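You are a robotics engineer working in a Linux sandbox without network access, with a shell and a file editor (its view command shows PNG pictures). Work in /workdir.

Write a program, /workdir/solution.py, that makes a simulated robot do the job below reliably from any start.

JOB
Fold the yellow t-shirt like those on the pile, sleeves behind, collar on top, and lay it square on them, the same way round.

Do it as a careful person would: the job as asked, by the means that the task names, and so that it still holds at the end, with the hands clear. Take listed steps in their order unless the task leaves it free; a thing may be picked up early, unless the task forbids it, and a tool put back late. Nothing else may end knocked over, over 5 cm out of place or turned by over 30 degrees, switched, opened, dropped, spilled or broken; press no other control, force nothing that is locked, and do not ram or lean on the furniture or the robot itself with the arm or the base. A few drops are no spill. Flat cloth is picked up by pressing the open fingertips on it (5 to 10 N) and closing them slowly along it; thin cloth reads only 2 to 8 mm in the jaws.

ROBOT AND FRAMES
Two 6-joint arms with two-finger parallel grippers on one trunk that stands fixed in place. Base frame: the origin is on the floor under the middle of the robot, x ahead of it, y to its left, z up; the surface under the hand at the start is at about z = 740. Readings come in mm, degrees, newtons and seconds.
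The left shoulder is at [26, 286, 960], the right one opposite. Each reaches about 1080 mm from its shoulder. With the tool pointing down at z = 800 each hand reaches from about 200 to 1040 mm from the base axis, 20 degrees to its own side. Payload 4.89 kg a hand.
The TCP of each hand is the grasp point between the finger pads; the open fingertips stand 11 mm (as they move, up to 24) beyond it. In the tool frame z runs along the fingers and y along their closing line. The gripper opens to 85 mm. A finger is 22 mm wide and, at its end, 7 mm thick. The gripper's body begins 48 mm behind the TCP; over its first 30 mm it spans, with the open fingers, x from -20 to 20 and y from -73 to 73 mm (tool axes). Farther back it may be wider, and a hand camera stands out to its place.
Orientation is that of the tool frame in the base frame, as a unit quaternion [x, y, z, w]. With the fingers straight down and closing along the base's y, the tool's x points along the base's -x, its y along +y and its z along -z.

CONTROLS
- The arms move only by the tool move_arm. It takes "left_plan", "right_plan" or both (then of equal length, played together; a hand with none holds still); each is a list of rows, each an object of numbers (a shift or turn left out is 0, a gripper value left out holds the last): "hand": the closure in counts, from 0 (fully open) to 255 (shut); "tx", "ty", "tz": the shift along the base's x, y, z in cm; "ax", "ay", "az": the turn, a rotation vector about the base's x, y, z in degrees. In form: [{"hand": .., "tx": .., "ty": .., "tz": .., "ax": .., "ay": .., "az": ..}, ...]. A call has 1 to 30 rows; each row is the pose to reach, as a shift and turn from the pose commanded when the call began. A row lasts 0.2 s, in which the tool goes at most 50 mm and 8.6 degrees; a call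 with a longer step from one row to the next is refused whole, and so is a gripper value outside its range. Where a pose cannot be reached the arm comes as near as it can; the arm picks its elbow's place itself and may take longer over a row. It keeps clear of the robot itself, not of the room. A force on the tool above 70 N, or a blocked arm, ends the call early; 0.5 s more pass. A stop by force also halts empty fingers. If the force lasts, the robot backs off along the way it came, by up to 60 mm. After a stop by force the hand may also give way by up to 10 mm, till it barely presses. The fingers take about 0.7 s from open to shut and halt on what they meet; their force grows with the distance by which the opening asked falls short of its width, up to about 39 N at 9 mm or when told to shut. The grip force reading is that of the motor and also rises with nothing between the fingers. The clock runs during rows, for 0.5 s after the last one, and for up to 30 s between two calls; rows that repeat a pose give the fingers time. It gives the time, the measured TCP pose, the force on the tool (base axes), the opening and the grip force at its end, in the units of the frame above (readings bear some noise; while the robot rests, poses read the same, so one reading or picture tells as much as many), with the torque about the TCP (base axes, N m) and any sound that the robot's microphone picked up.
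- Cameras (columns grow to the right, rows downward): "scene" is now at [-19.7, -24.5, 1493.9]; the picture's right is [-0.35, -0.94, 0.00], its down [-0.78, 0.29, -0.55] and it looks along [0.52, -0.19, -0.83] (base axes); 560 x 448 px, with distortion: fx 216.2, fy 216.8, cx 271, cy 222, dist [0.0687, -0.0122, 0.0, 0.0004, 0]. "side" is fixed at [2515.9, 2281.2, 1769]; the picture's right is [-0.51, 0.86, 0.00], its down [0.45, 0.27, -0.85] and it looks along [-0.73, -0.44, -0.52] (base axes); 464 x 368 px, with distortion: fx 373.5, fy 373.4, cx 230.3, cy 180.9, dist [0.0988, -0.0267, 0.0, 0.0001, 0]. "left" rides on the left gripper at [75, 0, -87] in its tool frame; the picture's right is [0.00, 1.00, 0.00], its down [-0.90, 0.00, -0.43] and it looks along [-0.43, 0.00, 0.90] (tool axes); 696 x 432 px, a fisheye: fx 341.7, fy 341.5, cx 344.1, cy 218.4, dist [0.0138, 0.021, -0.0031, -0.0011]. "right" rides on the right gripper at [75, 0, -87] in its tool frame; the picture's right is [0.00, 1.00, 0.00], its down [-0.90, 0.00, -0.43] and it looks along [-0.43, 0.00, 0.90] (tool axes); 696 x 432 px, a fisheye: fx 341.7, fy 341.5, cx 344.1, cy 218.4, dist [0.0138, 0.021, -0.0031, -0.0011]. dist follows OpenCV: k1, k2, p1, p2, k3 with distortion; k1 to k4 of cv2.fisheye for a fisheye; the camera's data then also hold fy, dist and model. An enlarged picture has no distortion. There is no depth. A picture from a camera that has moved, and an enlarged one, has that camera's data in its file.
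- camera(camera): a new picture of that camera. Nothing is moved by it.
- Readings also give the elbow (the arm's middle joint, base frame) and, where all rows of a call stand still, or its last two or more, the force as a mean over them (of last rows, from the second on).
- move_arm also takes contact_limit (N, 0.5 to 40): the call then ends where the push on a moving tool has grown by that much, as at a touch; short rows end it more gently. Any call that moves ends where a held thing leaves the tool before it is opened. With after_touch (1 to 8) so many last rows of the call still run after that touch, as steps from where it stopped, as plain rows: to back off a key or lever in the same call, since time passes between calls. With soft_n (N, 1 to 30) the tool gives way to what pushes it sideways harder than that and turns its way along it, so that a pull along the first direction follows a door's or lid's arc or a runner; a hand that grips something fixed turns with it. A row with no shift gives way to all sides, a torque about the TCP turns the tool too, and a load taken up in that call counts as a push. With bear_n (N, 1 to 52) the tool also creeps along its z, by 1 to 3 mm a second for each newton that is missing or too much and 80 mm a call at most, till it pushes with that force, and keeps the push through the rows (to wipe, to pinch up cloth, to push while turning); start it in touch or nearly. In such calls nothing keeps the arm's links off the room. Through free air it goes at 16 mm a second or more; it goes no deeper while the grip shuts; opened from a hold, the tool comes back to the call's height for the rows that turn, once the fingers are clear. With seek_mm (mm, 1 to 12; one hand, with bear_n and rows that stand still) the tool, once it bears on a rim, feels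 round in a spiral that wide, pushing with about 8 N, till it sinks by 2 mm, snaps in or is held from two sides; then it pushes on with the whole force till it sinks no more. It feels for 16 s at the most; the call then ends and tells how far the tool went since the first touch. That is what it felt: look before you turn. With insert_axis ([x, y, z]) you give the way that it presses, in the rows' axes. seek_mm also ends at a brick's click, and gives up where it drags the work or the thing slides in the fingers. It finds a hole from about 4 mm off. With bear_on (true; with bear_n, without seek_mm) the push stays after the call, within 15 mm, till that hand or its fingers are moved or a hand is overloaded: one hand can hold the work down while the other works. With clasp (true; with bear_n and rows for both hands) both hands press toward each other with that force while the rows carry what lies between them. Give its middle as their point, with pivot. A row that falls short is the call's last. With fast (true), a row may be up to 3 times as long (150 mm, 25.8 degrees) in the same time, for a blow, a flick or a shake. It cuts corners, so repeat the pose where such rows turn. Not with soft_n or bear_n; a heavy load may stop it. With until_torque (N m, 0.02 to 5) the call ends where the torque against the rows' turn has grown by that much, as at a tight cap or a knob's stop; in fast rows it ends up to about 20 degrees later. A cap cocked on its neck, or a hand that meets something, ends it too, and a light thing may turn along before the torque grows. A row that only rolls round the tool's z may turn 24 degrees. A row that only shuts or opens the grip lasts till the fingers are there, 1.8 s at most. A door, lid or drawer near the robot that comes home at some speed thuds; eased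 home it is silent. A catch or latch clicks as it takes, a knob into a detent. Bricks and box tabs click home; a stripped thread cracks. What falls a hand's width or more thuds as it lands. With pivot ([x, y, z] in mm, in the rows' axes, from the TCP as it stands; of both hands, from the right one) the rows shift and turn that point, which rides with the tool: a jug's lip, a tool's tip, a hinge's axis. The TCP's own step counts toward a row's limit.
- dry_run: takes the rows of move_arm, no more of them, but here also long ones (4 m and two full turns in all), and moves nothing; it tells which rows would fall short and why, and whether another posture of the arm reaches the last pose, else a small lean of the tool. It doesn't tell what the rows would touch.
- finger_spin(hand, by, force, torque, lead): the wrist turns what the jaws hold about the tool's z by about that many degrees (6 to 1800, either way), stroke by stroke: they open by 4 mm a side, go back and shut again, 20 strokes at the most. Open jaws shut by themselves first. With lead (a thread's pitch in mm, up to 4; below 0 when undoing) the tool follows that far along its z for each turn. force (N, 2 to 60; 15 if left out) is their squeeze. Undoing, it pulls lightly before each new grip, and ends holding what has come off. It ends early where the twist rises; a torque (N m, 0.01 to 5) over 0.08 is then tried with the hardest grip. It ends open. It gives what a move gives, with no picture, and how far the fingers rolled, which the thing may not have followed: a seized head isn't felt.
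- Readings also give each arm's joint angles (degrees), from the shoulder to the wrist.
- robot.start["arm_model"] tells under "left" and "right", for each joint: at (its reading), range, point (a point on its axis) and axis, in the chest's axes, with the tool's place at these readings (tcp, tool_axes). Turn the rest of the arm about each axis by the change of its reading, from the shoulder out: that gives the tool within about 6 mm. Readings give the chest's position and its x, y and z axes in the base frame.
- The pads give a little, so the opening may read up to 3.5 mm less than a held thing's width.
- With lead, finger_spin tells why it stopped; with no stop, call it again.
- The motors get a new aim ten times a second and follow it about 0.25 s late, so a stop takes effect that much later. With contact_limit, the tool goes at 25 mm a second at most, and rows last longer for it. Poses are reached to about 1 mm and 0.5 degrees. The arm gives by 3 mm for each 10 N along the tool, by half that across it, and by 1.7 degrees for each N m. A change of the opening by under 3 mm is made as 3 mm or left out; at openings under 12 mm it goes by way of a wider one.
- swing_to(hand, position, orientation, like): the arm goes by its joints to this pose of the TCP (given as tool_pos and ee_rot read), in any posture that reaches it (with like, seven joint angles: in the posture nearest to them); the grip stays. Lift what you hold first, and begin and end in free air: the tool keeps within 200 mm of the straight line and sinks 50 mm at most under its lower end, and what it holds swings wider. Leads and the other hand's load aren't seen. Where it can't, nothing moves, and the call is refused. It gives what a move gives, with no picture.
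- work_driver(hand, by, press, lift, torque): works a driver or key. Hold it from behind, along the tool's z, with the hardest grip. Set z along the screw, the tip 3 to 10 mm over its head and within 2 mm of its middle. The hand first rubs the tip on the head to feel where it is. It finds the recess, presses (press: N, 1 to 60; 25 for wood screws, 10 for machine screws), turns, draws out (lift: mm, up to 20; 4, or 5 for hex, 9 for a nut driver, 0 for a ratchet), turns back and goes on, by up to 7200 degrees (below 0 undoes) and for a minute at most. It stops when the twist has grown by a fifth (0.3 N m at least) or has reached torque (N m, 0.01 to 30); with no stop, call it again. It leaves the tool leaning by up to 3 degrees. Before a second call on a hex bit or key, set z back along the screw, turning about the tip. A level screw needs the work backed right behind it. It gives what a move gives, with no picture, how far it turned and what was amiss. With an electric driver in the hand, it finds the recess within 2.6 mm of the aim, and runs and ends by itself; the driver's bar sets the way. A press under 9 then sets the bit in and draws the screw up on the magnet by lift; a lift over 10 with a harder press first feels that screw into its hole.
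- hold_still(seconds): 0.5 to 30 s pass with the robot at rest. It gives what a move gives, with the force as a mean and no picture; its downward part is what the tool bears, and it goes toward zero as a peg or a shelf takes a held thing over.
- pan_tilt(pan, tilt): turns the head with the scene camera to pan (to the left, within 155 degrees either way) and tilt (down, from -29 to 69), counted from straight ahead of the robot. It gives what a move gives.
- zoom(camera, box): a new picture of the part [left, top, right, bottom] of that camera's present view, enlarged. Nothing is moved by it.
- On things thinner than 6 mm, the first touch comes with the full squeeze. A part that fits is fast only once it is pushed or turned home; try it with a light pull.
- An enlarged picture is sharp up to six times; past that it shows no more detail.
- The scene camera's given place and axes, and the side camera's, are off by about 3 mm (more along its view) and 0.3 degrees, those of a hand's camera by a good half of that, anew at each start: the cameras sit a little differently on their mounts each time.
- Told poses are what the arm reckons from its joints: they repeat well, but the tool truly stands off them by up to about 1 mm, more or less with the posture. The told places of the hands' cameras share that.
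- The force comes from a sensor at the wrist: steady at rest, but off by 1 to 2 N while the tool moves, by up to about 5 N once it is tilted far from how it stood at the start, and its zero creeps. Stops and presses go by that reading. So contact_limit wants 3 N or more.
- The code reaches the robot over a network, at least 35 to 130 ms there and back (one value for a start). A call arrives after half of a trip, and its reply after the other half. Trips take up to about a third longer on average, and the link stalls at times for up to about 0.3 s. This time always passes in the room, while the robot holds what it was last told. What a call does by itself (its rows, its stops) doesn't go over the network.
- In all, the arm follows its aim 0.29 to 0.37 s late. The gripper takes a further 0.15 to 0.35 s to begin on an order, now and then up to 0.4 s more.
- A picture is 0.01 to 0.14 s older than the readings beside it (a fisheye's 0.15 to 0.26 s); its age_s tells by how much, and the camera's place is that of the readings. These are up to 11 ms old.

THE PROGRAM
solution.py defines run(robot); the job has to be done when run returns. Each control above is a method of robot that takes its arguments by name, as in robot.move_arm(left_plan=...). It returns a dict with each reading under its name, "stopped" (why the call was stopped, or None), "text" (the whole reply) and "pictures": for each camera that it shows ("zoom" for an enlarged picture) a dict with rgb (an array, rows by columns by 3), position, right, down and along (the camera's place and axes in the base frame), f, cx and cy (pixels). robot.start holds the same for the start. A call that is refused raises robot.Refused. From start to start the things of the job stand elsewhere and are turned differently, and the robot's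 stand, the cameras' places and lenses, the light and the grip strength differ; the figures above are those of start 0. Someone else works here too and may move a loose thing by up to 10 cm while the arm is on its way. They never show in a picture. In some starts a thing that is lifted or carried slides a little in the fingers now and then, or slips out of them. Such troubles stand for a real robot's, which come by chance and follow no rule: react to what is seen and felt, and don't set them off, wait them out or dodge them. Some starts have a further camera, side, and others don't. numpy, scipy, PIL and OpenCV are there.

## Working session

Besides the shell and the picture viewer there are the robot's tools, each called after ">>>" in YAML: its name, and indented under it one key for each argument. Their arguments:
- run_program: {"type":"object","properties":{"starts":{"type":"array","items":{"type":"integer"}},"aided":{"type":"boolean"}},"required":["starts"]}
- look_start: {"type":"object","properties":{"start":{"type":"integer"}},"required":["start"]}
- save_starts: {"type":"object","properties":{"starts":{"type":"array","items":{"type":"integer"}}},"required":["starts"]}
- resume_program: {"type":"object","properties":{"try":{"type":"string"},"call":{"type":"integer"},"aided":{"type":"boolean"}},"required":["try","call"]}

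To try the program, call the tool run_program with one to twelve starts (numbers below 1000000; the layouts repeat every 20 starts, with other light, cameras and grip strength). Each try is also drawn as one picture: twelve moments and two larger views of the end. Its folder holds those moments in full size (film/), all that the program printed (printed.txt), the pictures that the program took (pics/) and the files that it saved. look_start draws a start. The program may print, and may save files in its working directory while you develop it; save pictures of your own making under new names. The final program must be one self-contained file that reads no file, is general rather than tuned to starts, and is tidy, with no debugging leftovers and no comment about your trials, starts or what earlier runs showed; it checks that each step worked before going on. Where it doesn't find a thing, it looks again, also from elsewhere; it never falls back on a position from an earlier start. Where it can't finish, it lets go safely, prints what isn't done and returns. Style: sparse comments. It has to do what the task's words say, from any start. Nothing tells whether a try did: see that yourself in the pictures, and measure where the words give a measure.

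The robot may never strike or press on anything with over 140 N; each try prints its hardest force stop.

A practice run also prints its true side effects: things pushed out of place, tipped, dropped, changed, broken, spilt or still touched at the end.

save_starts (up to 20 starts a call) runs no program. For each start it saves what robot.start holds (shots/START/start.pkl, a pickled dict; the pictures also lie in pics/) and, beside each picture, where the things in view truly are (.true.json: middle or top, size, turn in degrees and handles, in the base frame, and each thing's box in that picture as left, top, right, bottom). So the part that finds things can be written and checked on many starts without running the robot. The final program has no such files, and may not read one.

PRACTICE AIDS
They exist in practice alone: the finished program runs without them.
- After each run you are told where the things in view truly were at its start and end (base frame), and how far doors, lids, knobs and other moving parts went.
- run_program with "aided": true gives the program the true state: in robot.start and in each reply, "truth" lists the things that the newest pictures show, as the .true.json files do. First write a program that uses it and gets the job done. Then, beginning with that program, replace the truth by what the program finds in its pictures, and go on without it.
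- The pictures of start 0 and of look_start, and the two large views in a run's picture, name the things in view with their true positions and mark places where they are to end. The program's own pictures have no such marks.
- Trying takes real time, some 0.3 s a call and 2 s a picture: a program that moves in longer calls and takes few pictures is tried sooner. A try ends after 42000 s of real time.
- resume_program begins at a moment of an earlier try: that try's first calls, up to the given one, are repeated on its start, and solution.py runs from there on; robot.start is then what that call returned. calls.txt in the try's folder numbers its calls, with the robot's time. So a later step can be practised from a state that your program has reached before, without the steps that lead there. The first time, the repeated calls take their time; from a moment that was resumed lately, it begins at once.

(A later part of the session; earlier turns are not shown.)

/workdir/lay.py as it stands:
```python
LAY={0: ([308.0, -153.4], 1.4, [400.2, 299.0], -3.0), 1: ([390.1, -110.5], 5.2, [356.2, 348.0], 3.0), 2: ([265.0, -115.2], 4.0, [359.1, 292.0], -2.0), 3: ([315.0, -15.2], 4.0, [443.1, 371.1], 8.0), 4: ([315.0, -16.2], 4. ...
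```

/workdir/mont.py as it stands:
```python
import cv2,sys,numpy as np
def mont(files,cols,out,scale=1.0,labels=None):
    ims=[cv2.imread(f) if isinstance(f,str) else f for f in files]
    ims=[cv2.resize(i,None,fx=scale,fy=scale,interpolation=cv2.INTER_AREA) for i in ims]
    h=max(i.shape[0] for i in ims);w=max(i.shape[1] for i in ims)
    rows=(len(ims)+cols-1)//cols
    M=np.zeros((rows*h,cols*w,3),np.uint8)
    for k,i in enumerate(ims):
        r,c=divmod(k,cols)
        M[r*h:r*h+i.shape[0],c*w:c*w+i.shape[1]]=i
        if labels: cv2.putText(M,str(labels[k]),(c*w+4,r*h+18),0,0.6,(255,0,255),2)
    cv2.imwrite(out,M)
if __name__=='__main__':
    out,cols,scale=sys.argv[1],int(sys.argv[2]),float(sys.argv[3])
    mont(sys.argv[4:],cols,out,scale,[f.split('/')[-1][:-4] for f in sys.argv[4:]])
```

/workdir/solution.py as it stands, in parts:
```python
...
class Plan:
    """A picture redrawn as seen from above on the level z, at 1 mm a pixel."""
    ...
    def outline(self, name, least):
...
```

```bash
cd /workdir; cat job.py; cat var.py; cat dev.py
```

```text
# ---------------------------------------------------------------- the job

class Grip:
    """A pinch at `edge`: the inner finger `bite` inside it, the outer one on the table."""

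    def __init__(self, edge, normal, like, slant, bite=28, gap=12, thick=2):
        self.edge, self.normal = np.array(edge, float), unit(normal)
        self.bite, self.width, self.thick = bite, bite + gap, thick
        self.level = TABLE + thick
        self.rot = turn(normal, slant) * upright(normal, like)
        self.thick += 11 * abs(np.sin(np.radians(slant)))

    @property
    def held(self):
        return self.edge - self.bite * self.normal

    def above(self, height):
        return pose(self.held + self.normal * self.width / 2 + Z * height, self.rot, self.width)


class Job:
    def __init__(self, robot):
        self.robot, self.arms = robot, Arms(robot)
        self.head = None
        self.head_shift = np.zeros(3)
        self.base = {h: np.array(robot.start["arm_model"][h]["point"][0][:2]) for h in HANDS}

    def park(self, hands=HANDS):
        self.arms.play({h: [(PARK[h], DOWN, None)] for h in hands})

    def view(self, low, high, z):
        box = np.array([[x, y, z] for x in (low[0], high[0]) for y in (low[1], high[1])])
        col, row = project(self.head, box)
        rows, cols = self.head["rgb"].shape[:2]
        box = np.clip([col.min(), row.min(), col.max(), row.max()], 0, [cols, rows, cols, rows])
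        pic = dict(self.robot.zoom(camera="scene", box=[int(b) for b in box])["pictures"]["zoom"])
        pic["position"] = pic["position"] + self.head_shift
        dump("view", pic)
        return Plan(pic, z, low, high)

    def shirt_outline(self, height=3):
        self.head = self.arms.picture("scene")
        rough = Plan(self.head, TABLE + height, (120, -650), (1050, 650)).outline("yellow", 15000)
        return self.view(rough.min(0) - 35, rough.max(0) + 35, TABLE + height).outline("yellow", 15000)

    def hand_picture(self, hand):
        pic = dict(self.arms.picture(hand))
        dump(hand, pic)
        pic["rgb"] = pic["rgb"].copy()
        pic["rgb"][int(pic["cy"]) + 28:] = 0
        return pic

    def hand_view(self, hand, z, low, high):
        return Plan(self.hand_picture(hand), z, low, high)

    def calibrate(self, outline):
        shirt = Shirt(outline)
        f = shirt.frame
        hand = "left" if f.origin[1] > -20 else "right"
        self.arms.play({hand: [(f.at(125, 0, 400), upright(f.v, [0, 1, 0]), None)]})
        plan = self.hand_view(hand, TABLE + 3, outline.min(0) - 40, outline.max(0) + 40)
        seen = plan.outline("yellow", 15000)
        blind = cv2.dilate((plan.rgb.max(2) == 0).astype(np.uint8), np.ones((15, 15)))
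        cell = (seen - plan.low).astype(int)
        seen = seen[blind[cell[:, 1], cell[:, 0]] == 0]
        scale, shift, tree = 1.0, np.zeros(2), cKDTree(outline)
        for _ in range(80):
            near = outline[tree.query((seen - shift) / scale)[1]]
            a, b = near - near.mean(0), seen - seen.mean(0)
            scale = np.sum(a * b) / np.sum(a * a)
            shift = seen.mean(0) - scale * near.mean(0)
        eye = self.head["position"]
        self.head_shift = np.r_[eye[:2] * scale + shift, TABLE + (eye[2] - TABLE) * scale] - eye
        log("cal", scale, self.head_shift)
        self.park([hand])
        return outline * scale + shift

    def find_pile(self):
        rough = Plan(self.head, TABLE + 35, (200, -200), (950, 750)).outline("red", 12000)
        middle = centroid(rough)
        views = []
        for side in (-70, 70):
            self.arms.play({"left": [(np.array([middle[0] + 15, middle[1] + side, 1085]), DOWN, 85)]})
            views.append(self.hand_picture("left"))

        def outlines(z):
            return [Plan(p, z, middle - 220, middle + 220).outline("red", 12000) for p in views]

        levels = np.array([TABLE + 20, TABLE + 50])
        apart = [np.subtract(*map(centroid, outlines(z)))[1] for z in levels]
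        z = levels[0] - apart[0] * np.ptp(levels) / (apart[1] - apart[0])
        found = [Packet(o) for o in outlines(z)]
        t = [x for x in self.robot.start["truth"] if "folded" in x["name"]][0]
        for p in found:
            log("pile", round(z, 1), p.frame.at(p.length / 2, 0)[:2].round(1), round(p.frame.angle, 1), round(p.length), round(p.width), "true", t["centre"], t["yaw"] + 90)
        self.pile, self.pile_top = found[0], z + 11
        self.park(["left"])

    def edge_offset(self, hand, grip):
        plan = self.hand_view(hand, grip.level, grip.edge - 70, grip.edge + 70)
        mask = plan.colour("yellow")
        toward_camera = grip.rot.apply([1, 0, 0])
        steps = np.arange(-25, 26)
        found = []
        for side in range(-6, 13, 2):
            cell = np.rint((grip.edge + side * toward_camera + np.outer(steps, grip.normal))[:, :2] - plan.low).astype(int)
            on = mask[cell[:, 1], cell[:, 0]]
            if on[:4].all() and not on[-4:].any():
                found.append(steps[on].max())
        return np.median(found) if len(found) > 4 else None

    def pinch(self, grips):
        arms = self.arms
        arms.play({h: [g.above(100), g.above(60)] for h, g in grips.items()})
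        for h, g in grips.items():
            off = self.edge_offset(h, g)
            log("offset", h, off)
            if off is None:
                raise Trouble("edge not found")
            g.edge += off * g.normal
        arms.play({h: [g.above(z + g.thick) for z in (35, 12, 2)] for h, g in grips.items()})
        arms.bear({h: [{"tz": 0.0}] * 3 for h in grips}, 7)
        show(arms, "press")
        rows = {}
        for h, g in grips.items():
            rows[h] = []
            for w in [*np.linspace(g.width, 13, 5)[1:], 0, 0, 0]:
                shift = -g.normal * (g.width - max(w, 4)) / 20
                rows[h].append({"hand": counts(w), "tx": shift[0], "ty": shift[1]})
        arms.bear(rows, 7)
        show(arms, "closed")
        for h in grips:
            dump("closed_" + h, arms.picture(h))
        if min(arms.width(h) for h in grips) < 0.8:
            raise Trouble("a pinch came up empty")

    def fold_path(self, grip, line, out, allow, height, lean, yaw, soft, n):
        reach = (grip.held - line) @ out
        foot = grip.held - reach * out
        axis = np.cross(out, Z)
        path = []
        for t in np.linspace(0, 1, n + 1)[1:]:
            s = 1 - 2 * t
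            rise = reach * (np.hypot(1, soft) - np.hypot(s, soft)) + height * min(1, 4 * t)
            tip = foot + out * (reach * s + allow * t) + Z * rise
            rot = turn(axis, lean * np.clip((t - 0.3) / 0.7, 0, 1)) * turn(Z, yaw * t) * grip.rot
            path.append(pose(tip, rot, 0))
        return path

    def way_out(self, at, away):
        """Opens with the lower finger kept still, and draws back from under the cloth."""
        p, r = at[:2]
        y, back = r.apply([0, 1, 0]), r.apply([0, 0, -1])
        p = p + y * y[2] * P["open"] / 2
        flat = away * (8 + 28 * max(0, back @ away))
        return [(p + Z, r, P["open"])] * 2 + [(p + flat * s + Z * z, r, w) for s, z, w in
                ((0.3, 3, P["open"]), (0.65, 9, P["open"]), (1, 22, P["open"]), (1, 60, 45), (1, 100, 55))]

    def release(self, away):
        self.arms.play({h: self.way_out((self.arms.pos(h), self.arms.rot(h)), d) for h, d in away.items()})

    def reachable(self, options, away):
        for k, paths in enumerate(options):
            if self.arms.reaches({h: p + self.way_out(p[-1], away[h])[-3::2] for h, p in paths.items()}):
                log("option", k)
                return paths
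        raise Trouble("out of reach")

    def side_grips(self, f, side):
        shirt = self.shirt
        hem_hand, cuff_hand = HANDS[::side]
        along = unit(shirt.cuff[1] - shirt.cuff[0])
        u, v = shirt.cuff[0] + P["s"] * (shirt.cuff[1] - shirt.cuff[0])
        return {hem_hand: Grip(f.at(shirt.length - 30, side * shirt.half), side * f.v, f.v, 0),
                cuff_hand: Grip(f.at(u, side * v), along[0] * side * f.v - along[1] * f.u, f.v, 0, P["cuffbite"])}

    def room_needed(self, f, side):
        for shift in range(0, 165, 15):
            grips = self.side_grips(Frame(f.at(0, side * (12 - shift)), f.angle), side)
            clear = all(np.linalg.norm(self.pile.outline - g.edge[:2], axis=1).min() > 42 for g in grips.values())
            if clear and self.arms.reaches({h: [g.above(100), g.above(0)] for h, g in grips.items()}):
                break
        return shift

    def fold_side(self, f, side, second, shift=0):
        hem_hand, cuff_hand = HANDS[::side]
        out = side * f.v
        grips = self.side_grips(f, side)
        self.pinch(grips)
        if shift:
            self.arms.play({h: [pose(g.held + out * s + Z * z, g.rot, 0) for s, z in ((-4, 25), (-P["short"], P["towz"]), (shift - P["short"], P["towz"]))] for h, g in grips.items()}, 24)
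            show(self.arms, "towed")
            self.view(f.at(0, 0) - 330, f.at(450, 0) + 400, TABLE)
            for g in grips.values():
                g.edge += out * shift
        line = f.at(0, side * (P["side"] + shift))
        away = {hem_hand: -out, cuff_hand: -out}
        skip = 3 if shift else 0
        paths = self.reachable(({hem_hand: self.fold_path(grips[hem_hand], line, out, P["hemallow"], P["hemz"], 0, 0, P["soft"], 14)[skip:],
                 cuff_hand: self.fold_path(grips[cuff_hand], line, out, P["allow"], P["zend"] + 5 * second, P["lean"] * k, side * P["yaw"], P["soft"], 14)[skip:]} for k in (1, 0.75, 0.5, 0)), away)
        self.arms.play(paths)
        show(self.arms, "laid")
        self.release(away)
        self.park()
        show(self.arms, "end")

    def strip_frame(self, outline, f, share=(0.12, 0.9)):
        """Frame on the middle line between the two long edges; also length and width."""
        for _ in range(2):
            u, v = f.local(outline).T
            mid = (u > u.min() + share[0] * np.ptp(u)) & (u < u.min() + share[1] * np.ptp(u))
            left, right = (fit_line(u[k], v[k]) for k in (mid & (v > v.mean()), mid & (v < v.mean())))
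            slope, offset = np.mean([left, right], 0)
            f = Frame(f.at(u.min(), offset + slope * u.min()), f.angle + np.degrees(np.arctan(slope)))
        u, v = f.local(outline).T
        width = np.subtract(left, right)
        length = np.median(u[(np.abs(v) < 50) & (u > u.mean())])
        return f, length, (width[1], width[1] + width[0] * length)

    def end_grips(self, f, u, spread, bite, thick):
        return {h: Grip(f.at(u, side * spread), f.u, side * f.u, -side * 10, bite, 13, thick) for h, side in zip(HANDS, (1, -1))}

    def fold_across(self, f, length):
        grips = self.end_grips(f, length, P["xspread"], 32, 5)
        self.pinch(grips)
        away = {h: -f.u for h in HANDS}
        paths = self.reachable(({h: self.fold_path(g, f.at(P["line"], 0), f.u, P["xallow"], 20, P["crosslean"] * k, 0, P["xsoft"], 20) for h, g in grips.items()} for k in (1, 0.7, 0.4, 0)), away)
        self.arms.play(paths)
        show(self.arms, "laid")
        self.release(away)
        self.park()
        show(self.arms, "end")

    def carry(self, f, length):
        arms, pile = self.arms, self.pile.frame
        spread = P["spread"]
        grips = self.end_grips(f, length, spread, P["bite"], 7)
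        self.pinch(grips)
        held = P["bite"] - 1
        hang, top = length - held, self.pile_top - TABLE

        def hold(frame, u, height, lean):
            return {h: pose(frame.at(u, side * (spread + P["taut"]), height), turn(frame.v, -lean[h]) * turn(Z, frame.angle - f.angle) * grips[h].rot, 0)
                    for h, side in zip(HANDS, (1, -1))}

        def paths(stations):
            poses = [hold(*s) for s in stations]
            return {h: [p[h] for p in poses] for h in HANDS}

        level, steep = dict.fromkeys(HANDS, 0), dict.fromkeys(HANDS, P["pitch"])
        u = length - P["bite"]
        arms.play(paths([(f, u - 0.8 * hang * t, hang * t + 25 * min(1, 3 * t), level) for t in np.linspace(0, 1, 9)[1:]] + [(f, u - 0.8 * hang, hang + top + 30, level)]))
        show(arms, "hang")
        self.view(f.at(0, 0) - 200, f.at(length, 0) + 400, TABLE)
        end = (self.pile.length - length - 8) / 2 + held + P["endshift"]
        far = end + hang + P["over"]
        arms.play(paths([(pile, far - 50, hang + top + 30, steep), (pile, far, hang + top + 15, steep)]), 30)
        show(arms, "over")
        away = {h: -pile.u for h in HANDS}
        lay = self.reachable((paths([(pile, far + (end - far) * t, top + P["zlay"] * t + (hang - P["dip"]) * (1 - t),
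                                      {"left": P["pitch"] + (lean - P["pitch"]) * t, "right": P["pitch"] + (lean - P["pitch"]) * t}) for t in np.linspace(0, 1, 15)])
                              for lean in range(P["droplean"], -21, -10)), away)
        arms.play({h: p[:5] for h, p in lay.items()})
        show(arms, "half")
        arms.play({h: p[5:] for h, p in lay.items()})
        show(arms, "laid")
        self.release(away)
        self.arms.play({"right": [(PARK["right"] + [0, 400, 0], DOWN, None), (PARK["right"], DOWN, None)]})

    def work(self):
        self.robot.pan_tilt(pan=0, tilt=52)
        self.park()
        self.shirt = shirt = Shirt(self.calibrate(self.shirt_outline()))
        show(self.arms, "start")
        t = [x for x in self.robot.start["truth"] if "yellow" in x["name"]][0]
        log("shirt", shirt.length, shirt.half, shirt.cuff.round().tolist(), shirt.frame.local(np.array([t["neck"], *t["own_corners"][:2]])).round(1).tolist())
        self.find_pile()
        f = shirt.frame
        need = {side: self.room_needed(f, side) for side in (-1, 1)}
        first = min(need, key=need.get) if min(need.values()) == 0 else 1
        log("first", first, need)
        self.fold_side(f, first, 0, need[-first])
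        outline = self.shirt_outline()
        f, share = register(shirt.edge[first * shirt.edge[:, 1] < 60][::3], outline, Frame(f.at(0, first * need[-first]), f.angle))
        u, v = f.local(outline).T
        log("after 1", share, shirt.frame.local(f.origin).round(1), f.angle - shirt.frame.angle, [round((first * v)[np.abs(u - k) < 3].max()) for k in (40, 140, 240, 340, 430)])
        log("still", self.room_needed(f, -first))
        self.fold_side(f, -first, 1)
        outline = self.shirt_outline(5)
        g, share = register(shirt.edge[np.abs(shirt.edge[:, 1]) < 60][::3], outline, f)
        u, v = g.local(outline).T
        log("after 2", share, g.origin - f.origin, g.angle - f.angle, [(round(v[np.abs(u - k) < 3].min()), round(v[np.abs(u - k) < 3].max())) for k in (40, 140, 240, 340, 430)])
        f, length, width = self.strip_frame(outline, f)
        log("strip", f.origin, f.angle, length, width)
        self.fold_across(f, length)
        outline = self.shirt_outline(9)
        packet = Packet(outline, f.angle + 180)
        log("bundle", packet.frame.origin, packet.frame.angle, packet.length, packet.width, packet.taper)
        self.carry(Frame(packet.frame.at(packet.length, 0), packet.frame.angle - 180), packet.length)
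        middle = self.pile.frame.at(self.pile.length / 2, 0)
        self.arms.play({"left": [(np.array([middle[0] + 15, middle[1], 1085]), DOWN, 85)]})
        plan = self.hand_view("left", self.pile_top + 10, middle - 220, middle + 220)
        done = Packet(plan.outline("yellow", 10000), self.pile.frame.angle)
        uv = self.pile.frame.local(done.outline)
        log("result", uv.min(0).round(), uv.max(0).round(), round(done.frame.angle - self.pile.frame.angle, 1), round(done.length), round(done.width))
        self.arms.play({"left": [(np.array([middle[0] + 100, middle[1] - 330, 960]), turn([1, 0, 0], 35) * upright([1, 0, 0], [-1, 0, 0]), 85)]})
        dump("oblique", self.arms.picture("left"))
        show(self.arms, "final")


def run(robot):
    P.update(VAR[IDS[robot.start["left_tool_pos"][0]]])
    log(P)
    try:
        Job(robot).work()
    except Trouble as e:
        print("trouble:", e)
P=dict(s=0.64,yaw=15,lean=50,zend=14,soft=0.7,allow=16,cuffbite=28,open=28,side=85,hemallow=0,hemz=13,short=22,towz=85,
line=218,xallow=16,xsoft=0.25,crosslean=40,xspread=58,
spread=60,taut=1,bite=30,pitch=55,droplean=30,over=-15,dip=0,zlay=22,endshift=0)
VAR={0:dict(),
1:dict(over=-35,dip=-10),
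3:dict(hemallow=-12,over=5),
6:dict(hemz=20,xspread=66),
10:dict(side=81),
11:dict(xspread=50,spread=54,towz=60,short=14),
12:dict(s=0.72,droplean=0),
13:dict(yaw=0),
8:dict(hemallow=10,side=80,allow=24),
19:dict(bite=25,over=-35,dip=-10),
17:dict(spread=66,xspread=66,hemallow=-8),
18:dict(soft=1.0,yaw=25,line=214)}

import pickle as _pk
_k=[0]
def log(*a):
    with open('log.txt','a') as f: print(*a,file=f)
def dump(tag,pic):
    _k[0]+=1; n=f'{_k[0]:02d}_{tag}'
    _pk.dump(pic,open(n+'.pkl','wb')); cv2.imwrite(n+'.png',pic['rgb'][...,::-1])
def show(A,tag):
    L=A.state
    log(tag,'t',L['clock'],*[f"| {h[0]} {L[h+'_tool_pos']} F{L[h+'_force']} w{L[h+'_grip_width']} g{L[h+'_gripper_force']}" for h in HANDS])
    for t in L.get('truth',[]):
        if 'yellow' in t['name']: log('   T',t['centre'],t['own_corners'],t['neck'],t['top_z'])
IDS= {537.6: 0, 600.4: 1, 551.2: 2, 522.0: 3, 588.6: 4, 628.7: 5, 671.8: 6, 617.1: 7, 598.3: 8, 521.0: 9, 595.3: 10, 683.9: 11, 688.6: 12, 642.5: 13, 611.3: 14, 594.5: 15, 572.3: 16, 479.7: 17, 577.1: 18, 558.6: 19}
```

```bash
cd /workdir; cat m3.py m1.py t7.py; for s in 1 3 6 8 10 11 12 13 17 18 0 19; do echo "== $s"; grep -E "^(first|after|still|strip|bundle|result|option)" runs/010_start$s/log.txt | cut -c1-220; done
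```

```text
import sys,glob,pickle,re
from solution import *
from mont import mont
from lay import LAY
run=sys.argv[1]; starts=sys.argv[2].split(',')
A=[];B=[];L=[]
for s in starts:
    ob=sorted(glob.glob(f'runs/{run}_start{s}/*_oblique.png'))
    if not ob: continue
    pic=pickle.load(open(sorted(glob.glob(f'runs/{run}_start{s}/*_left.pkl'))[-1],'rb'))
    f=Frame(*LAY[int(s)%20][2:]); c=f.at(114,0)
    p=Plan(pic,800,c-150,c+150); im=np.ascontiguousarray(p.rgb[...,::-1])
    box=(f.world(np.array([[0,-94.5],[229,-94.5],[229,94.5],[0,94.5]]))-p.low).round().astype(np.int32)
    cv2.polylines(im,[box],True,(255,0,0),1)
    A.append(np.ascontiguousarray(im.transpose(1,0,2)[::-1,::-1])); B.append(cv2.imread(ob[-1])[20:320,200:500][::-1,::-1].copy()); L.append(s)
n=min(len(A),6)
rows=[];lab=[]
for i in range(0,len(A),n):
    pad=[np.zeros_like(A[0])]*(n-len(A[i:i+n]))
    rows+=A[i:i+n]+pad+B[i:i+n]+pad; lab+=(L[i:i+n]+['']*len(pad))*2
mont(rows,n,'v/a.png',1,lab)
import sys,glob
from mont import mont
run=sys.argv[1]; starts=sys.argv[2].split(','); n=int(sys.argv[3]); sc=float(sys.argv[4])
F=[];L=[]
for s in starts:
    f=sorted(glob.glob(f'runs/{run}_start{s}/*_view.png'))[-n:]
    F+=f; L+=[s+' '+x.split('/')[-1][:2] for x in f]
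mont(F,n,'v/a.png',sc,L)
import sys,re,numpy as np,ast
from solution import *
def states(run,s):
    L=open(f'runs/{run}_start{s}/log.txt').read().splitlines(); out=[]
    for a,b in zip(L,L[1:]):
        if b.startswith('   T'):
            n=[float(x) for x in re.findall(r'-?[\d.]+',b)]
            out.append((a.split()[0],np.array(n[:3]),np.array(n[3:15]).reshape(4,3),np.array(n[15:18]),n[18],a))
    return out
if __name__=='__main__':
  for s in sys.argv[2].split(','):
    S=states(sys.argv[1],s); k=[i for i,x in enumerate(S) if x[0]=='end']
    print(s,' '.join(f"{x[0]}:{x[2][0,1]-x[1][1]:.0f},{x[2][1,1]-x[1][1]:.0f}" for x in S[k[1]:] if x[0] not in('press','closed')),'| hang z',[ (round(x[2][:2,2].mean()-782),round(x[3][2]-782),round(x[3][0]-float(re.findall(r'-?[\d.]+',x[5])[1]))) for x in S if x[0] in('over','half')])
== 1
first 1 {-1: 45, 1: 0}
option 0
after 1 0.9478827361563518 [ 8.2 45.2] 0.42828517533478294 [85, 81, 80, 82, 81]
still 15
option 0
after 2 0.9506172839506173 [ 4.66451454 -2.88189639  0.        ] 0.1512682294763934 [(-83, 88), (-83, 83), (-83, 83), (-84, 82), (-85, 79)]
strip [400.72552102 -65.76970918 740.        ] 5.358737703317198 443.1050874483317 (np.float64(165.75419947917325), np.float64(165.66984968750043))
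option 0
bundle [617.64621112 -39.68025132 740.        ] -171.40143624306683 236.0156906478094 175.80858208868327 27.39901313725214
option 2
result [ -14. -100.] [224.  99.] -1.2 238 186
== 3
first -1 {-1: 0, 1: 0}
option 0
after 1 0.9968253968253968 [ 3.4 -6.9] 0.5647622788633013 [88, 85, 82, 80, 78]
still 0
option 0
after 2 1.0 [2.83876647 7.67795056 0.        ] -1.0106948233099904 [(-89, 76), (-89, 79), (-85, 77), (-83, 77), (-80, 77)]
strip [321.5804907  -23.19988485 740.        ] 4.0910059635731475 448.5806100307617 (np.float64(171.03578323994435), np.float64(154.57640074999603))
option 0
bundle [542.59793967  -7.63232046 740.        ] -176.5663450725749 226.9318680119476 171.6793944466747 18.585907228287383
option 1
result [  -0. -106.] [236. 107.] -0.0 235 196
== 6
first -1 {-1: 0, 1: 0}
option 0
after 1 1.0 [ 3.9 -5.7] 0.0707176266767311 [83, 83, 82, 83, 84]
still 0
option 0
after 2 0.9259259259259259 [2.64704289 7.40024409 0.        ] -0.8550322926701459 [(-86, 81), (-88, 83), (-85, 84), (-81, 88), (-79, 90)]
strip [276.58573061  -4.70069692 740.        ] 4.217005602005109 447.61947180436204 (np.float64(171.77236902276843), np.float64(167.0304545996125))
option 0
bundle [495.23963967  18.17373266 740.        ] -173.4326889530308 232.24493568330865 176.5441465956474 15.372923751958158
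option 2
result [ -2. -99.] [232.  94.] -1.2 233 182
== 8
first -1 {-1: 0, 1: 15}
option 0
after 1 0.9935691318327974 [  5.6 -17.9] 0.8150621161362173 [90, 85, 83, 91, 94]
still 0
option 0
after 2 0.85 [2.75835185 6.93934407 0.        ] -0.9969028165520557 [(-94, 88), (-91, 86), (-89, 85), (-90, 88), (-89, 92)]
strip [327.97131924 -79.74180275 740.        ] 4.684400745808286 444.64773325056376 (np.float64(177.42638081971523), np.float64(175.6364349241443))
option 1
bundle [551.91444064 -61.41980817 740.        ] -175.72453222103664 229.55111297279217 182.21150607566847 22.41894666163081
option 0
result [  -0. -109.] [234. 106.] 0.7 234 198
== 10
first 1 {-1: 30, 1: 15}
option 0
after 1 0.9967637540453075 [ 8.8 36.2] -0.43378083195321215 [86, 81, 80, 80, 79]
still 0
option 0
after 2 0.9876543209876543 [ 4.03112681 -5.31398083  0.        ] 0.89102238281821 [(-76, 88), (-77, 85), (-77, 84), (-77, 82), (-78, 78)]
strip [371.64387062 -73.14660294 740.        ] 3.351523674164498 451.6946167385209 (np.float64(166.17260759750562), np.float64(154.23266259018908))
option 0
bundle [590.05599422 -63.54001575 740.        ] -178.32121861526585 231.79759438047085 168.62920280304357 30.229318071033052
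option 2
result [  -3. -104.] [231.  86.] -3.3 229 175
== 11
first 1 {-1: 45, 1: 0}
option 0
after 1 1.0 [ 5.7 42.3] 0.003538282279265559 [97, 94, 93, 93, 91]
still 15
option 0
after 2 1.0 [ 3.63330818 -6.31490317  0.        ] 1.0016269898438477 [(-74, 97), (-78, 94), (-78, 94), (-81, 92), (-82, 90)]
strip [337.1551512  -46.90001116 740.        ] 10.16662108801615 451.32599916190435 (np.float64(170.76681607069392), np.float64(172.48039396638342))
option 0
bundle [548.75285518  -3.40824071 740.        ] -166.5901840804199 225.24954978020904 181.32953080328429 12.098335258356428
option 2
result [  -4. -106.] [222. 100.] 0.2 224 191
== 12
first -1 {-1: 0, 1: 0}
option 0
after 1 1.0 [ 3.9 -4.6] 0.4482946653458013 [76, 75, 77, 80, 80]
still 0
option 0
after 2 0.9382716049382716 [2.17445148 8.34232151 0.        ] -0.8153632660880952 [(-87, 81), (-89, 87), (-86, 87), (-83, 94), (-79, 99)]
strip [328.04519089 -88.01664365 740.        ] 8.24868490890379 453.11994207090095 (np.float64(174.10708559945454), np.float64(176.95131123080753))
option 1
bundle [541.93184542 -56.60781418 740.        ] -172.00101757429263 226.56485374551022 187.0583997904663 25.390333005050206
option 0
result [  -6. -111.] [228. 105.] 0.4 233 201
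== 13
first 1 {-1: 105, 1: 0}
option 0
after 1 0.9902912621359223 [  9.8 104.3] 0.5658284066742887 [93, 82, 80, 80, 78]
still 0
option 0
after 2 0.9135802469135802 [ 3.84804592 -5.95831572  0.        ] 0.7686985530482664 [(-86, 95), (-87, 87), (-85, 84), (-86, 81), (-88, 76)]
strip [372.4209439  -65.31454313 740.        ] 5.235314672282273 446.9206018449281 (np.float64(179.54503006760945), np.float64(160.27535945066282))
option 0
bundle [585.31470215 -42.41996033 740.        ] -173.30421482967253 232.20533618935374 176.8063331777668 28.31120269505589
option 2
result [   2. -105.] [242.  99.] -1.2 237 193
== 17
first -1 {-1: 0, 1: 0}
option 0
after 1 0.9968152866242038 [ 3.9 -6.5] 0.6496740789618913 [84, 80, 79, 80, 79]
still 0
option 0
after 2 1.0 [3.47407075 7.27777423 0.        ] -0.9382755722227882 [(-87, 89), (-86, 86), (-85, 84), (-83, 83), (-80, 82)]
strip [344.26507984  48.81353537 740.        ] 3.972894104407558 451.25824021791436 (np.float64(176.0559353889161), np.float64(161.16129186719925))
option 0
bundle [561.908186    64.30670566 740.        ] -176.3614584077275 229.36594338932366 175.8596442084353 22.101586712647702
option 2
result [  -6. -102.] [228.  95.] -1.7 231 184
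== 18
first -1 {-1: 0, 1: 15}
option 0
after 1 1.0 [  8.3 -23.4] 0.7716955522241093 [93, 88, 84, 84, 82]
still 0
option 0
after 2 0.9506172839506173 [2.08926868 8.76689584 0.        ] -0.9431724463297644 [(-94, 76), (-91, 81), (-86, 84), (-83, 89), (-79, 94)]
strip [329.26039116   8.13727478 740.        ] 6.265037929018229 448.9792066051021 (np.float64(170.45097505920313), np.float64(170.21603206929692))
option 0
bundle [547.98166973  39.08814874 740.        ] -172.39307202844088 230.36514492903967 179.36644066889644 21.190347113166208
option 2
result [ -6. -88.] [224. 120.] 5.3 225 191
== 0
first 1 {-1: 15, 1: 0}
option 0
after 1 0.9967948717948718 [ 6.9 20.5] -0.6651375335570566 [95, 89, 84, 85, 85]
still 0
option 0
after 2 0.9876543209876543 [ 3.4693237  -4.55254121  0.        ] 0.7353104494932976 [(-90, 94), (-89, 89), (-87, 84), (-86, 84), (-86, 82)]
strip [ 317.32687504 -131.83442015  740.        ] 0.39112655451217027 449.6512776352655 (np.float64(182.88982409867725), np.float64(163.57632114442902))
option 2
== 19
first -1 {-1: 0, 1: 0}
option 0
after 1 0.9872611464968153 [ 3.  -8.5] 0.4187979708676295 [81, 83, 83, 85, 84]
still 0
option 0
after 2 0.9876543209876543 [2.20652458 6.74933587 0.        ] -0.8444317671934671 [(-85, 82), (-88, 83), (-87, 83), (-88, 84), (-84, 83)]
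strip [303.27920199 -37.68001975 740.        ] 4.222748497558492 446.3784908136753 (np.float64(168.8714284342392), np.float64(172.2795944241777))
option 0
bundle [517.83415737 -15.48112739 740.        ] -173.23051031897305 234.50819164146333 180.35438549305294 12.452244258776217
```

```bash
cd /workdir; python3 m3.py 010 1,3,6,8,10; ls runs/010_start1
```

```text
01_view.pkl
01_view.png
02_right.pkl
02_right.png
03_left.pkl
03_left.png
04_left.pkl
04_left.png
05_left.pkl
05_left.png
06_right.pkl
06_right.png
07_closed_left.pkl
07_closed_left.png
08_closed_right.pkl
08_closed_right.png
09_view.pkl
09_view.png
10_view.pkl
10_view.png
11_right.pkl
11_right.png
12_left.pkl
12_left.png
13_closed_right.pkl
13_closed_right.png
14_closed_left.pkl
14_closed_left.png
15_view.pkl
15_view.png
16_left.pkl
16_left.png
17_right.pkl
17_right.png
18_closed_left.pkl
18_closed_left.png
19_closed_right.pkl
19_closed_right.png
20_view.pkl
20_view.png
21_left.pkl
21_left.png
22_right.pkl
22_right.png
23_closed_left.pkl
23_closed_left.png
24_closed_right.pkl
24_closed_right.png
25_view.pkl
25_view.png
26_left.pkl
26_left.png
27_oblique.pkl
27_oblique.png
calls.txt
film
film.png
log.txt
pics
printed.txt
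solution.py
```

View /workdir/v/a.png

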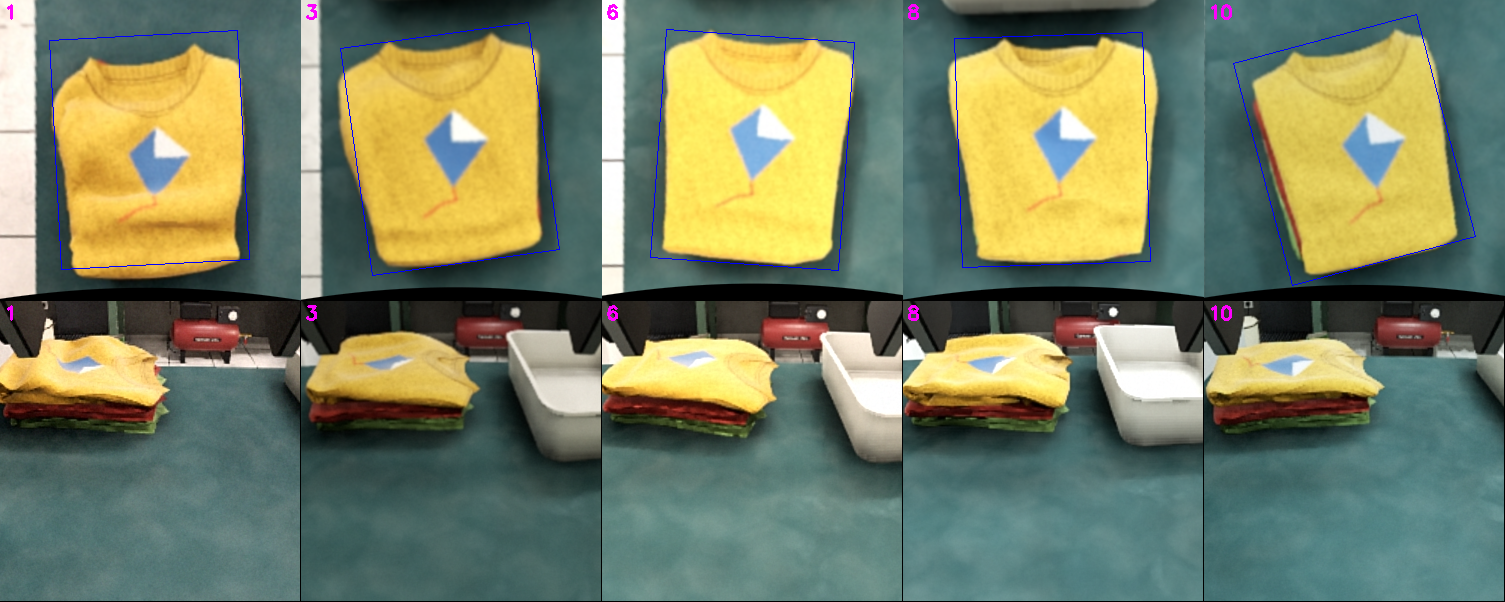

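```bash
cd /workdir; python3 m3.py 010 11,12,13,17,18; cp v/a.png v/b.png; python3 m1.py 010 0,19,6,13 4 0.6; tail -12 runs/010_start19/log.txt | cut -c1-260; tail -6 runs/010_start0/log.txt | cut -c1-260
```

```text
   T [414.0, -27.0, 753.0] [[318.0, -12.0, 759.0], [317.0, -53.0, 764.0], [400.0, -61.0, 756.0], [383.0, -26.0, 772.0]] [304.0, -37.0, 742.0] 777.0
end t 70.0 | l [600.0, 329.2, 1010.2] F[-0.3, -0.1, 0.1] w54.8 g0.0 | r [600.2, -330.0, 1009.6] F[0.3, -0.4, 0.2] w54.8 g0.0
   T [414.0, -27.0, 753.0] [[315.0, -15.0, 747.0], [320.0, -48.0, 744.0], [401.0, -61.0, 757.0], [386.0, -25.0, 774.0]] [302.0, -39.0, 742.0] 780.0
bundle [517.83415737 -15.48112739 740.        ] -173.23051031897305 234.50819164146333 180.35438549305294 12.452244258776217
offset left -8.0
offset right -6.0
press t 76.4 | l [495.9, 46.7, 772.2] F[-0.1, -0.3, 3.5] w37.6 g0.2 | r [513.9, -80.5, 771.9] F[0.1, 0.2, 4.4] w38.0 g0.0
   T [415.0, -27.0, 752.0] [[315.0, -15.0, 747.0], [321.0, -48.0, 744.0], [402.0, -61.0, 757.0], [388.0, -25.0, 774.0]] [302.0, -39.0, 742.0] 779.0
closed t 78.5 | l [480.4, 43.8, 772.5] F[2.0, -0.3, 7.7] w6.0 g21.0 | r [497.9, -82.0, 772.9] F[1.0, 1.5, 7.3] w4.8 g42.6
   T [413.0, -27.0, 752.0] [[316.0, -14.0, 747.0], [323.0, -48.0, 744.0], [402.0, -61.0, 757.0], [389.0, -25.0, 774.0]] [303.0, -39.0, 742.0] 779.0
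hang t 81.3 | l [316.6, 26.6, 1046.4] F[0.5, -1.1, -0.7] w4.8 g42.6 | r [331.5, -102.8, 1045.9] F[-1.0, 0.8, -0.3] w4.8 g42.7
   T [320.0, -34.0, 931.0] [[289.0, 49.0, 849.0], [313.0, -73.0, 837.0], [325.0, -68.0, 899.0], [296.0, -41.0, 890.0]] [344.0, -34.0, 804.0] 1038.0
   T [540.0, -132.0, 747.0] [[751.0, -110.0, 764.0], [756.0, -148.0, 767.0], [427.0, -72.0, 761.0], [418.0, -186.0, 754.0]] [343.0, -139.0, 742.0] 767.0
option 2
laid t 65.3 | l [344.6, -69.0, 778.2] F[0.9, -0.7, 0.7] w4.3 g4.9 | r [342.4, -193.9, 779.5] F[1.3, -0.4, 0.5] w6.5 g9.5
   T [437.0, -134.0, 752.0] [[351.0, -113.0, 771.0], [341.0, -153.0, 774.0], [413.0, -70.0, 752.0], [404.0, -187.0, 747.0]] [332.0, -138.0, 742.0] 777.0
end t 71.2 | l [600.5, 330.5, 1010.1] F[0.2, -0.2, -0.1] w55.3 g0.0 | r [600.5, -329.9, 1010.2] F[0.1, 0.3, 0.7] w55.3 g0.2
   T [436.0, -134.0, 752.0] [[326.0, -110.0, 744.0], [320.0, -145.0, 742.0], [414.0, -71.0, 752.0], [404.0, -187.0, 749.0]] [333.0, -138.0, 742.0] 775.0
```

View /workdir/v/b.png

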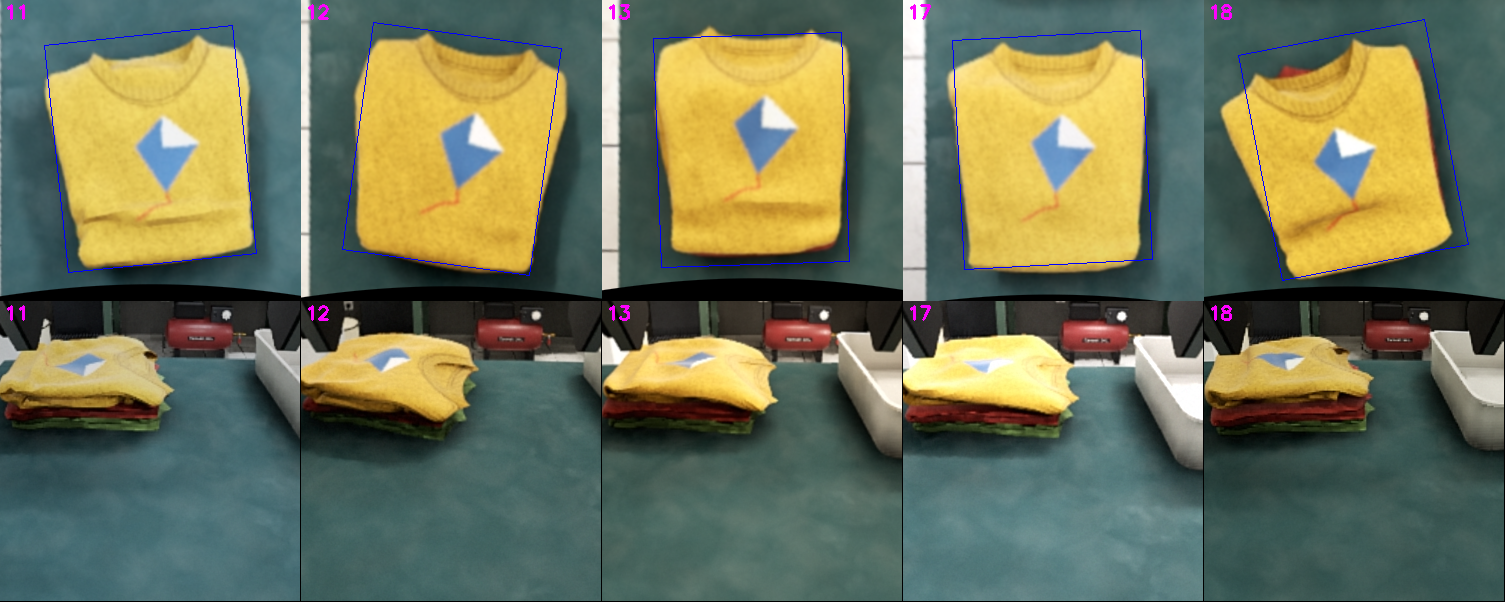

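View /workdir/v/a.png

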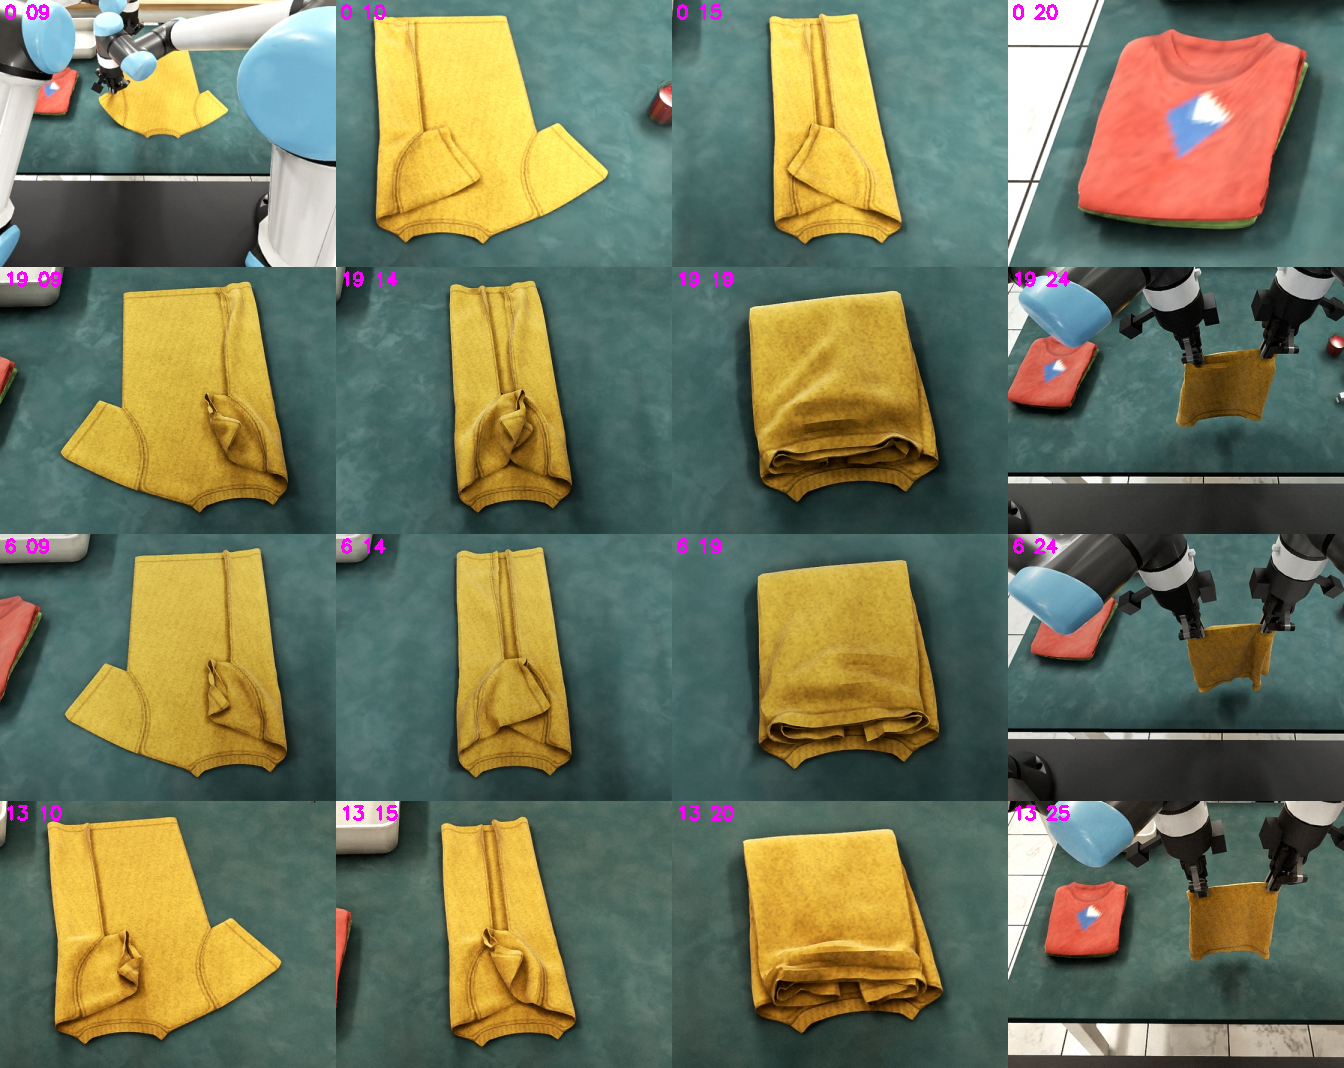

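```bash
cd /workdir; cat m2.py; cat mont.py; for s in 0 1 3 6 8 10 11 12 13 17 18 19; do echo $s $(ls runs/010_start$s/*_view.png | sed 's/.*\///; s/_view.png//'); grep -E "^closed" runs/010_start$s/log.txt | head -2 | sed 's/F\[[^]]*\]//g'; done
```

```text
import sys,glob,pickle,re
from solution import *
from mont import mont
run=sys.argv[1]; starts=sys.argv[2].split(','); idx=[int(x) for x in sys.argv[3].split(',')]; cols=int(sys.argv[4]); L0=int(sys.argv[5]) if len(sys.argv)>5 else 270
F=[];L=[]
for k in idx:
  for s in starts:
    fs=sorted(glob.glob(f'runs/{run}_start{s}/*_view.pkl'))
    try: f=fs[k]
    except IndexError: continue
    pic=pickle.load(open(f,'rb')); o=Plan(pic,746,(120,-650),(1050,700)).outline('yellow',5000)
    if o is None: continue
    c=o[o[:,0]>o[:,0].max()-120][:,1].mean()
    p=Plan(pic,746,(o[:,0].min()-10,c-125),(o[:,0].min()-10+L0,c+125))
    F.append(cv2.resize(np.ascontiguousarray(p.rgb.transpose(1,0,2)[::-1,::-1,::-1]),None,fx=1,fy=1)); L.append(s+' '+f.split('/')[-1][:2])
mont(F,cols,'v/a.png',float(sys.argv[6]) if len(sys.argv)>6 else 1,L)
import cv2,sys,numpy as np
def mont(files,cols,out,scale=1.0,labels=None):
    ims=[cv2.imread(f) if isinstance(f,str) else f for f in files]
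    ims=[cv2.resize(i,None,fx=scale,fy=scale,interpolation=cv2.INTER_AREA) for i in ims]
    h=max(i.shape[0] for i in ims);w=max(i.shape[1] for i in ims)
    rows=(len(ims)+cols-1)//cols
    M=np.zeros((rows*h,cols*w,3),np.uint8)
    for k,i in enumerate(ims):
        r,c=divmod(k,cols)
        M[r*h:r*h+i.shape[0],c*w:c*w+i.shape[1]]=i
        if labels: cv2.putText(M,str(labels[k]),(c*w+4,r*h+18),0,0.6,(255,0,255),2)
    cv2.imwrite(out,M)
if __name__=='__main__':
    out,cols,scale=sys.argv[1],int(sys.argv[2]),float(sys.argv[3])
    mont(sys.argv[4:],cols,out,scale,[f.split('/')[-1][:-4] for f in sys.argv[4:]])
0 01 09 10 15 20
closed t 21.2 | l [728.8, -2.5, 766.0]  w2.3 g38.7 | r [460.7, 53.3, 765.7]  w4.3 g9.0
closed t 42.1 | l [475.3, -334.3, 766.1]  w4.3 g9.7 | r [737.8, -267.5, 765.7]  w4.3 g8.5
1 01 09 10 15 20 25
closed t 22.2 | l [795.2, 68.2, 766.3]  w3.6 g27.2 | r [528.3, 103.3, 766.3]  w5.0 g8.0
closed t 43.5 | l [570.2, -251.3, 766.2]  w3.6 g26.9 | r [824.5, -163.3, 766.3]  w3.6 g2.9
3 01 09 14 19 24
closed t 22.5 | l [484.9, -207.0, 765.7]  w3.4 g43.3 | r [742.9, -125.9, 766.6]  w3.0 g43.1
closed t 40.0 | l [725.2, 151.7, 765.8]  w3.0 g42.6 | r [462.0, 192.9, 766.6]  w4.2 g15.7
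6 01 09 14 19 24
closed t 22.5 | l [438.9, -191.1, 766.4]  w3.4 g41.6 | r [698.5, -112.4, 766.2]  w4.6 g8.8
closed t 40.5 | l [685.5, 162.4, 766.3]  w1.9 g41.5 | r [420.6, 208.1, 766.3]  w4.2 g14.0
8 01 09 10 15 20 25
closed t 21.7 | l [489.7, -256.4, 766.5]  w4.4 g7.7 | r [747.6, -177.2, 766.6]  w2.1 g31.2
closed t 40.7 | l [731.1, 90.0, 766.5]  w4.4 g10.1 | r [463.4, 132.5, 766.4]  w4.4 g8.7
10 01 09 10 15 20 25
closed t 22.0 | l [776.6, 54.7, 766.3]  w4.0 g23.6 | r [504.8, 97.9, 766.6]  w4.0 g23.6
closed t 44.4 | l [540.0, -271.3, 766.0]  w4.7 g5.3 | r [799.5, -190.7, 766.5]  w4.0 g24.5
11 01 09 10 15 20 25
closed t 22.2 | l [730.2, 112.4, 766.4]  w3.6 g32.2 | r [456.6, 130.2, 765.4]  w4.8 g5.5
closed t 42.1 | l [529.7, -227.1, 766.5]  w3.6 g33.0 | r [776.9, -117.4, 765.2]  w3.6 g9.0
12 01 09 14 19 24
closed t 23.5 | l [514.8, -269.6, 766.7]  w4.8 g4.1 | r [761.4, -180.2, 766.1]  w3.9 g22.4
closed t 41.4 | l [730.8, 95.4, 766.5]  w2.8 g4.1 | r [466.9, 126.4, 766.3]  w4.5 g6.1
13 01 09 10 15 20 25
closed t 22.0 | l [776.0, 10.7, 766.0]  w3.6 g35.2 | r [507.7, 47.7, 765.9]  w3.6 g34.6
closed t 43.2 | l [547.6, -250.9, 766.3]  w4.3 g10.3 | r [802.5, -158.4, 766.1]  w4.3 g12.0
17 01 09 14 19 24
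closed t 24.2 | l [509.5, -142.9, 766.1]  w3.6 g41.3 | r [767.9, -63.0, 766.5]  w4.0 g14.1
closed t 44.2 | l [749.5, 218.1, 766.5]  w3.1 g40.9 | r [481.8, 257.2, 766.6]  w3.1 g40.6
18 01 09 10 15 20 25
closed t 21.4 | l [488.2, -155.2, 766.3]  w3.2 g39.6 | r [747.3, -76.8, 766.0]  w3.2 g39.9
closed t 41.3 | l [735.0, 187.7, 766.5]  w2.0 g39.6 | r [469.2, 229.1, 766.1]  w4.0 g13.8
19 01 09 14 19 24
closed t 22.1 | l [469.7, -222.0, 766.0]  w4.4 g14.4 | r [727.9, -139.8, 766.3]  w3.2 g11.6
closed t 40.6 | l [706.3, 136.5, 765.8]  w3.2 g42.5 | r [439.6, 173.8, 766.4]  w3.2 g42.4
```

```bash
cd /workdir; cat > m4.py <<'E'
import sys,glob,pickle
from solution import *
from mont import mont
run=sys.argv[1]; starts=sys.argv[2].split(',')
F=[[],[]];L=[]
for s in starts:
    fs=sorted(glob.glob(f'runs/{run}_start{s}/*_view.pkl'))
    fs=[f for f in fs if not(f.endswith('09_view.pkl') and any(x.endswith('10_view.pkl') for x in fs))]
    for k in (0,1):
        pic=pickle.load(open(fs[k+1],'rb')); o=Plan(pic,746,(120,-650),(1050,700)).outline('yellow',5000)
        c=o[o[:,0]<o[:,0].min()+12][:,1].mean()
        p=Plan(pic,746,(o[:,0].min()-10,c-125),(o[:,0].min()+250,c+125))
        F[k].append(np.ascontiguousarray(p.rgb.transpose(1,0,2)[::-1,::-1,::-1]))
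    L.append(s)
mont(F[0][:6]+F[1][:6]+F[0][6:]+F[1][6:],6,'v/a.png',1,L[:6]*2+L[6:]*2)
E
python3 m4.py 010 0,1,3,6,8,10,11,12,13,17,18,19
```

```text
(no output)
```

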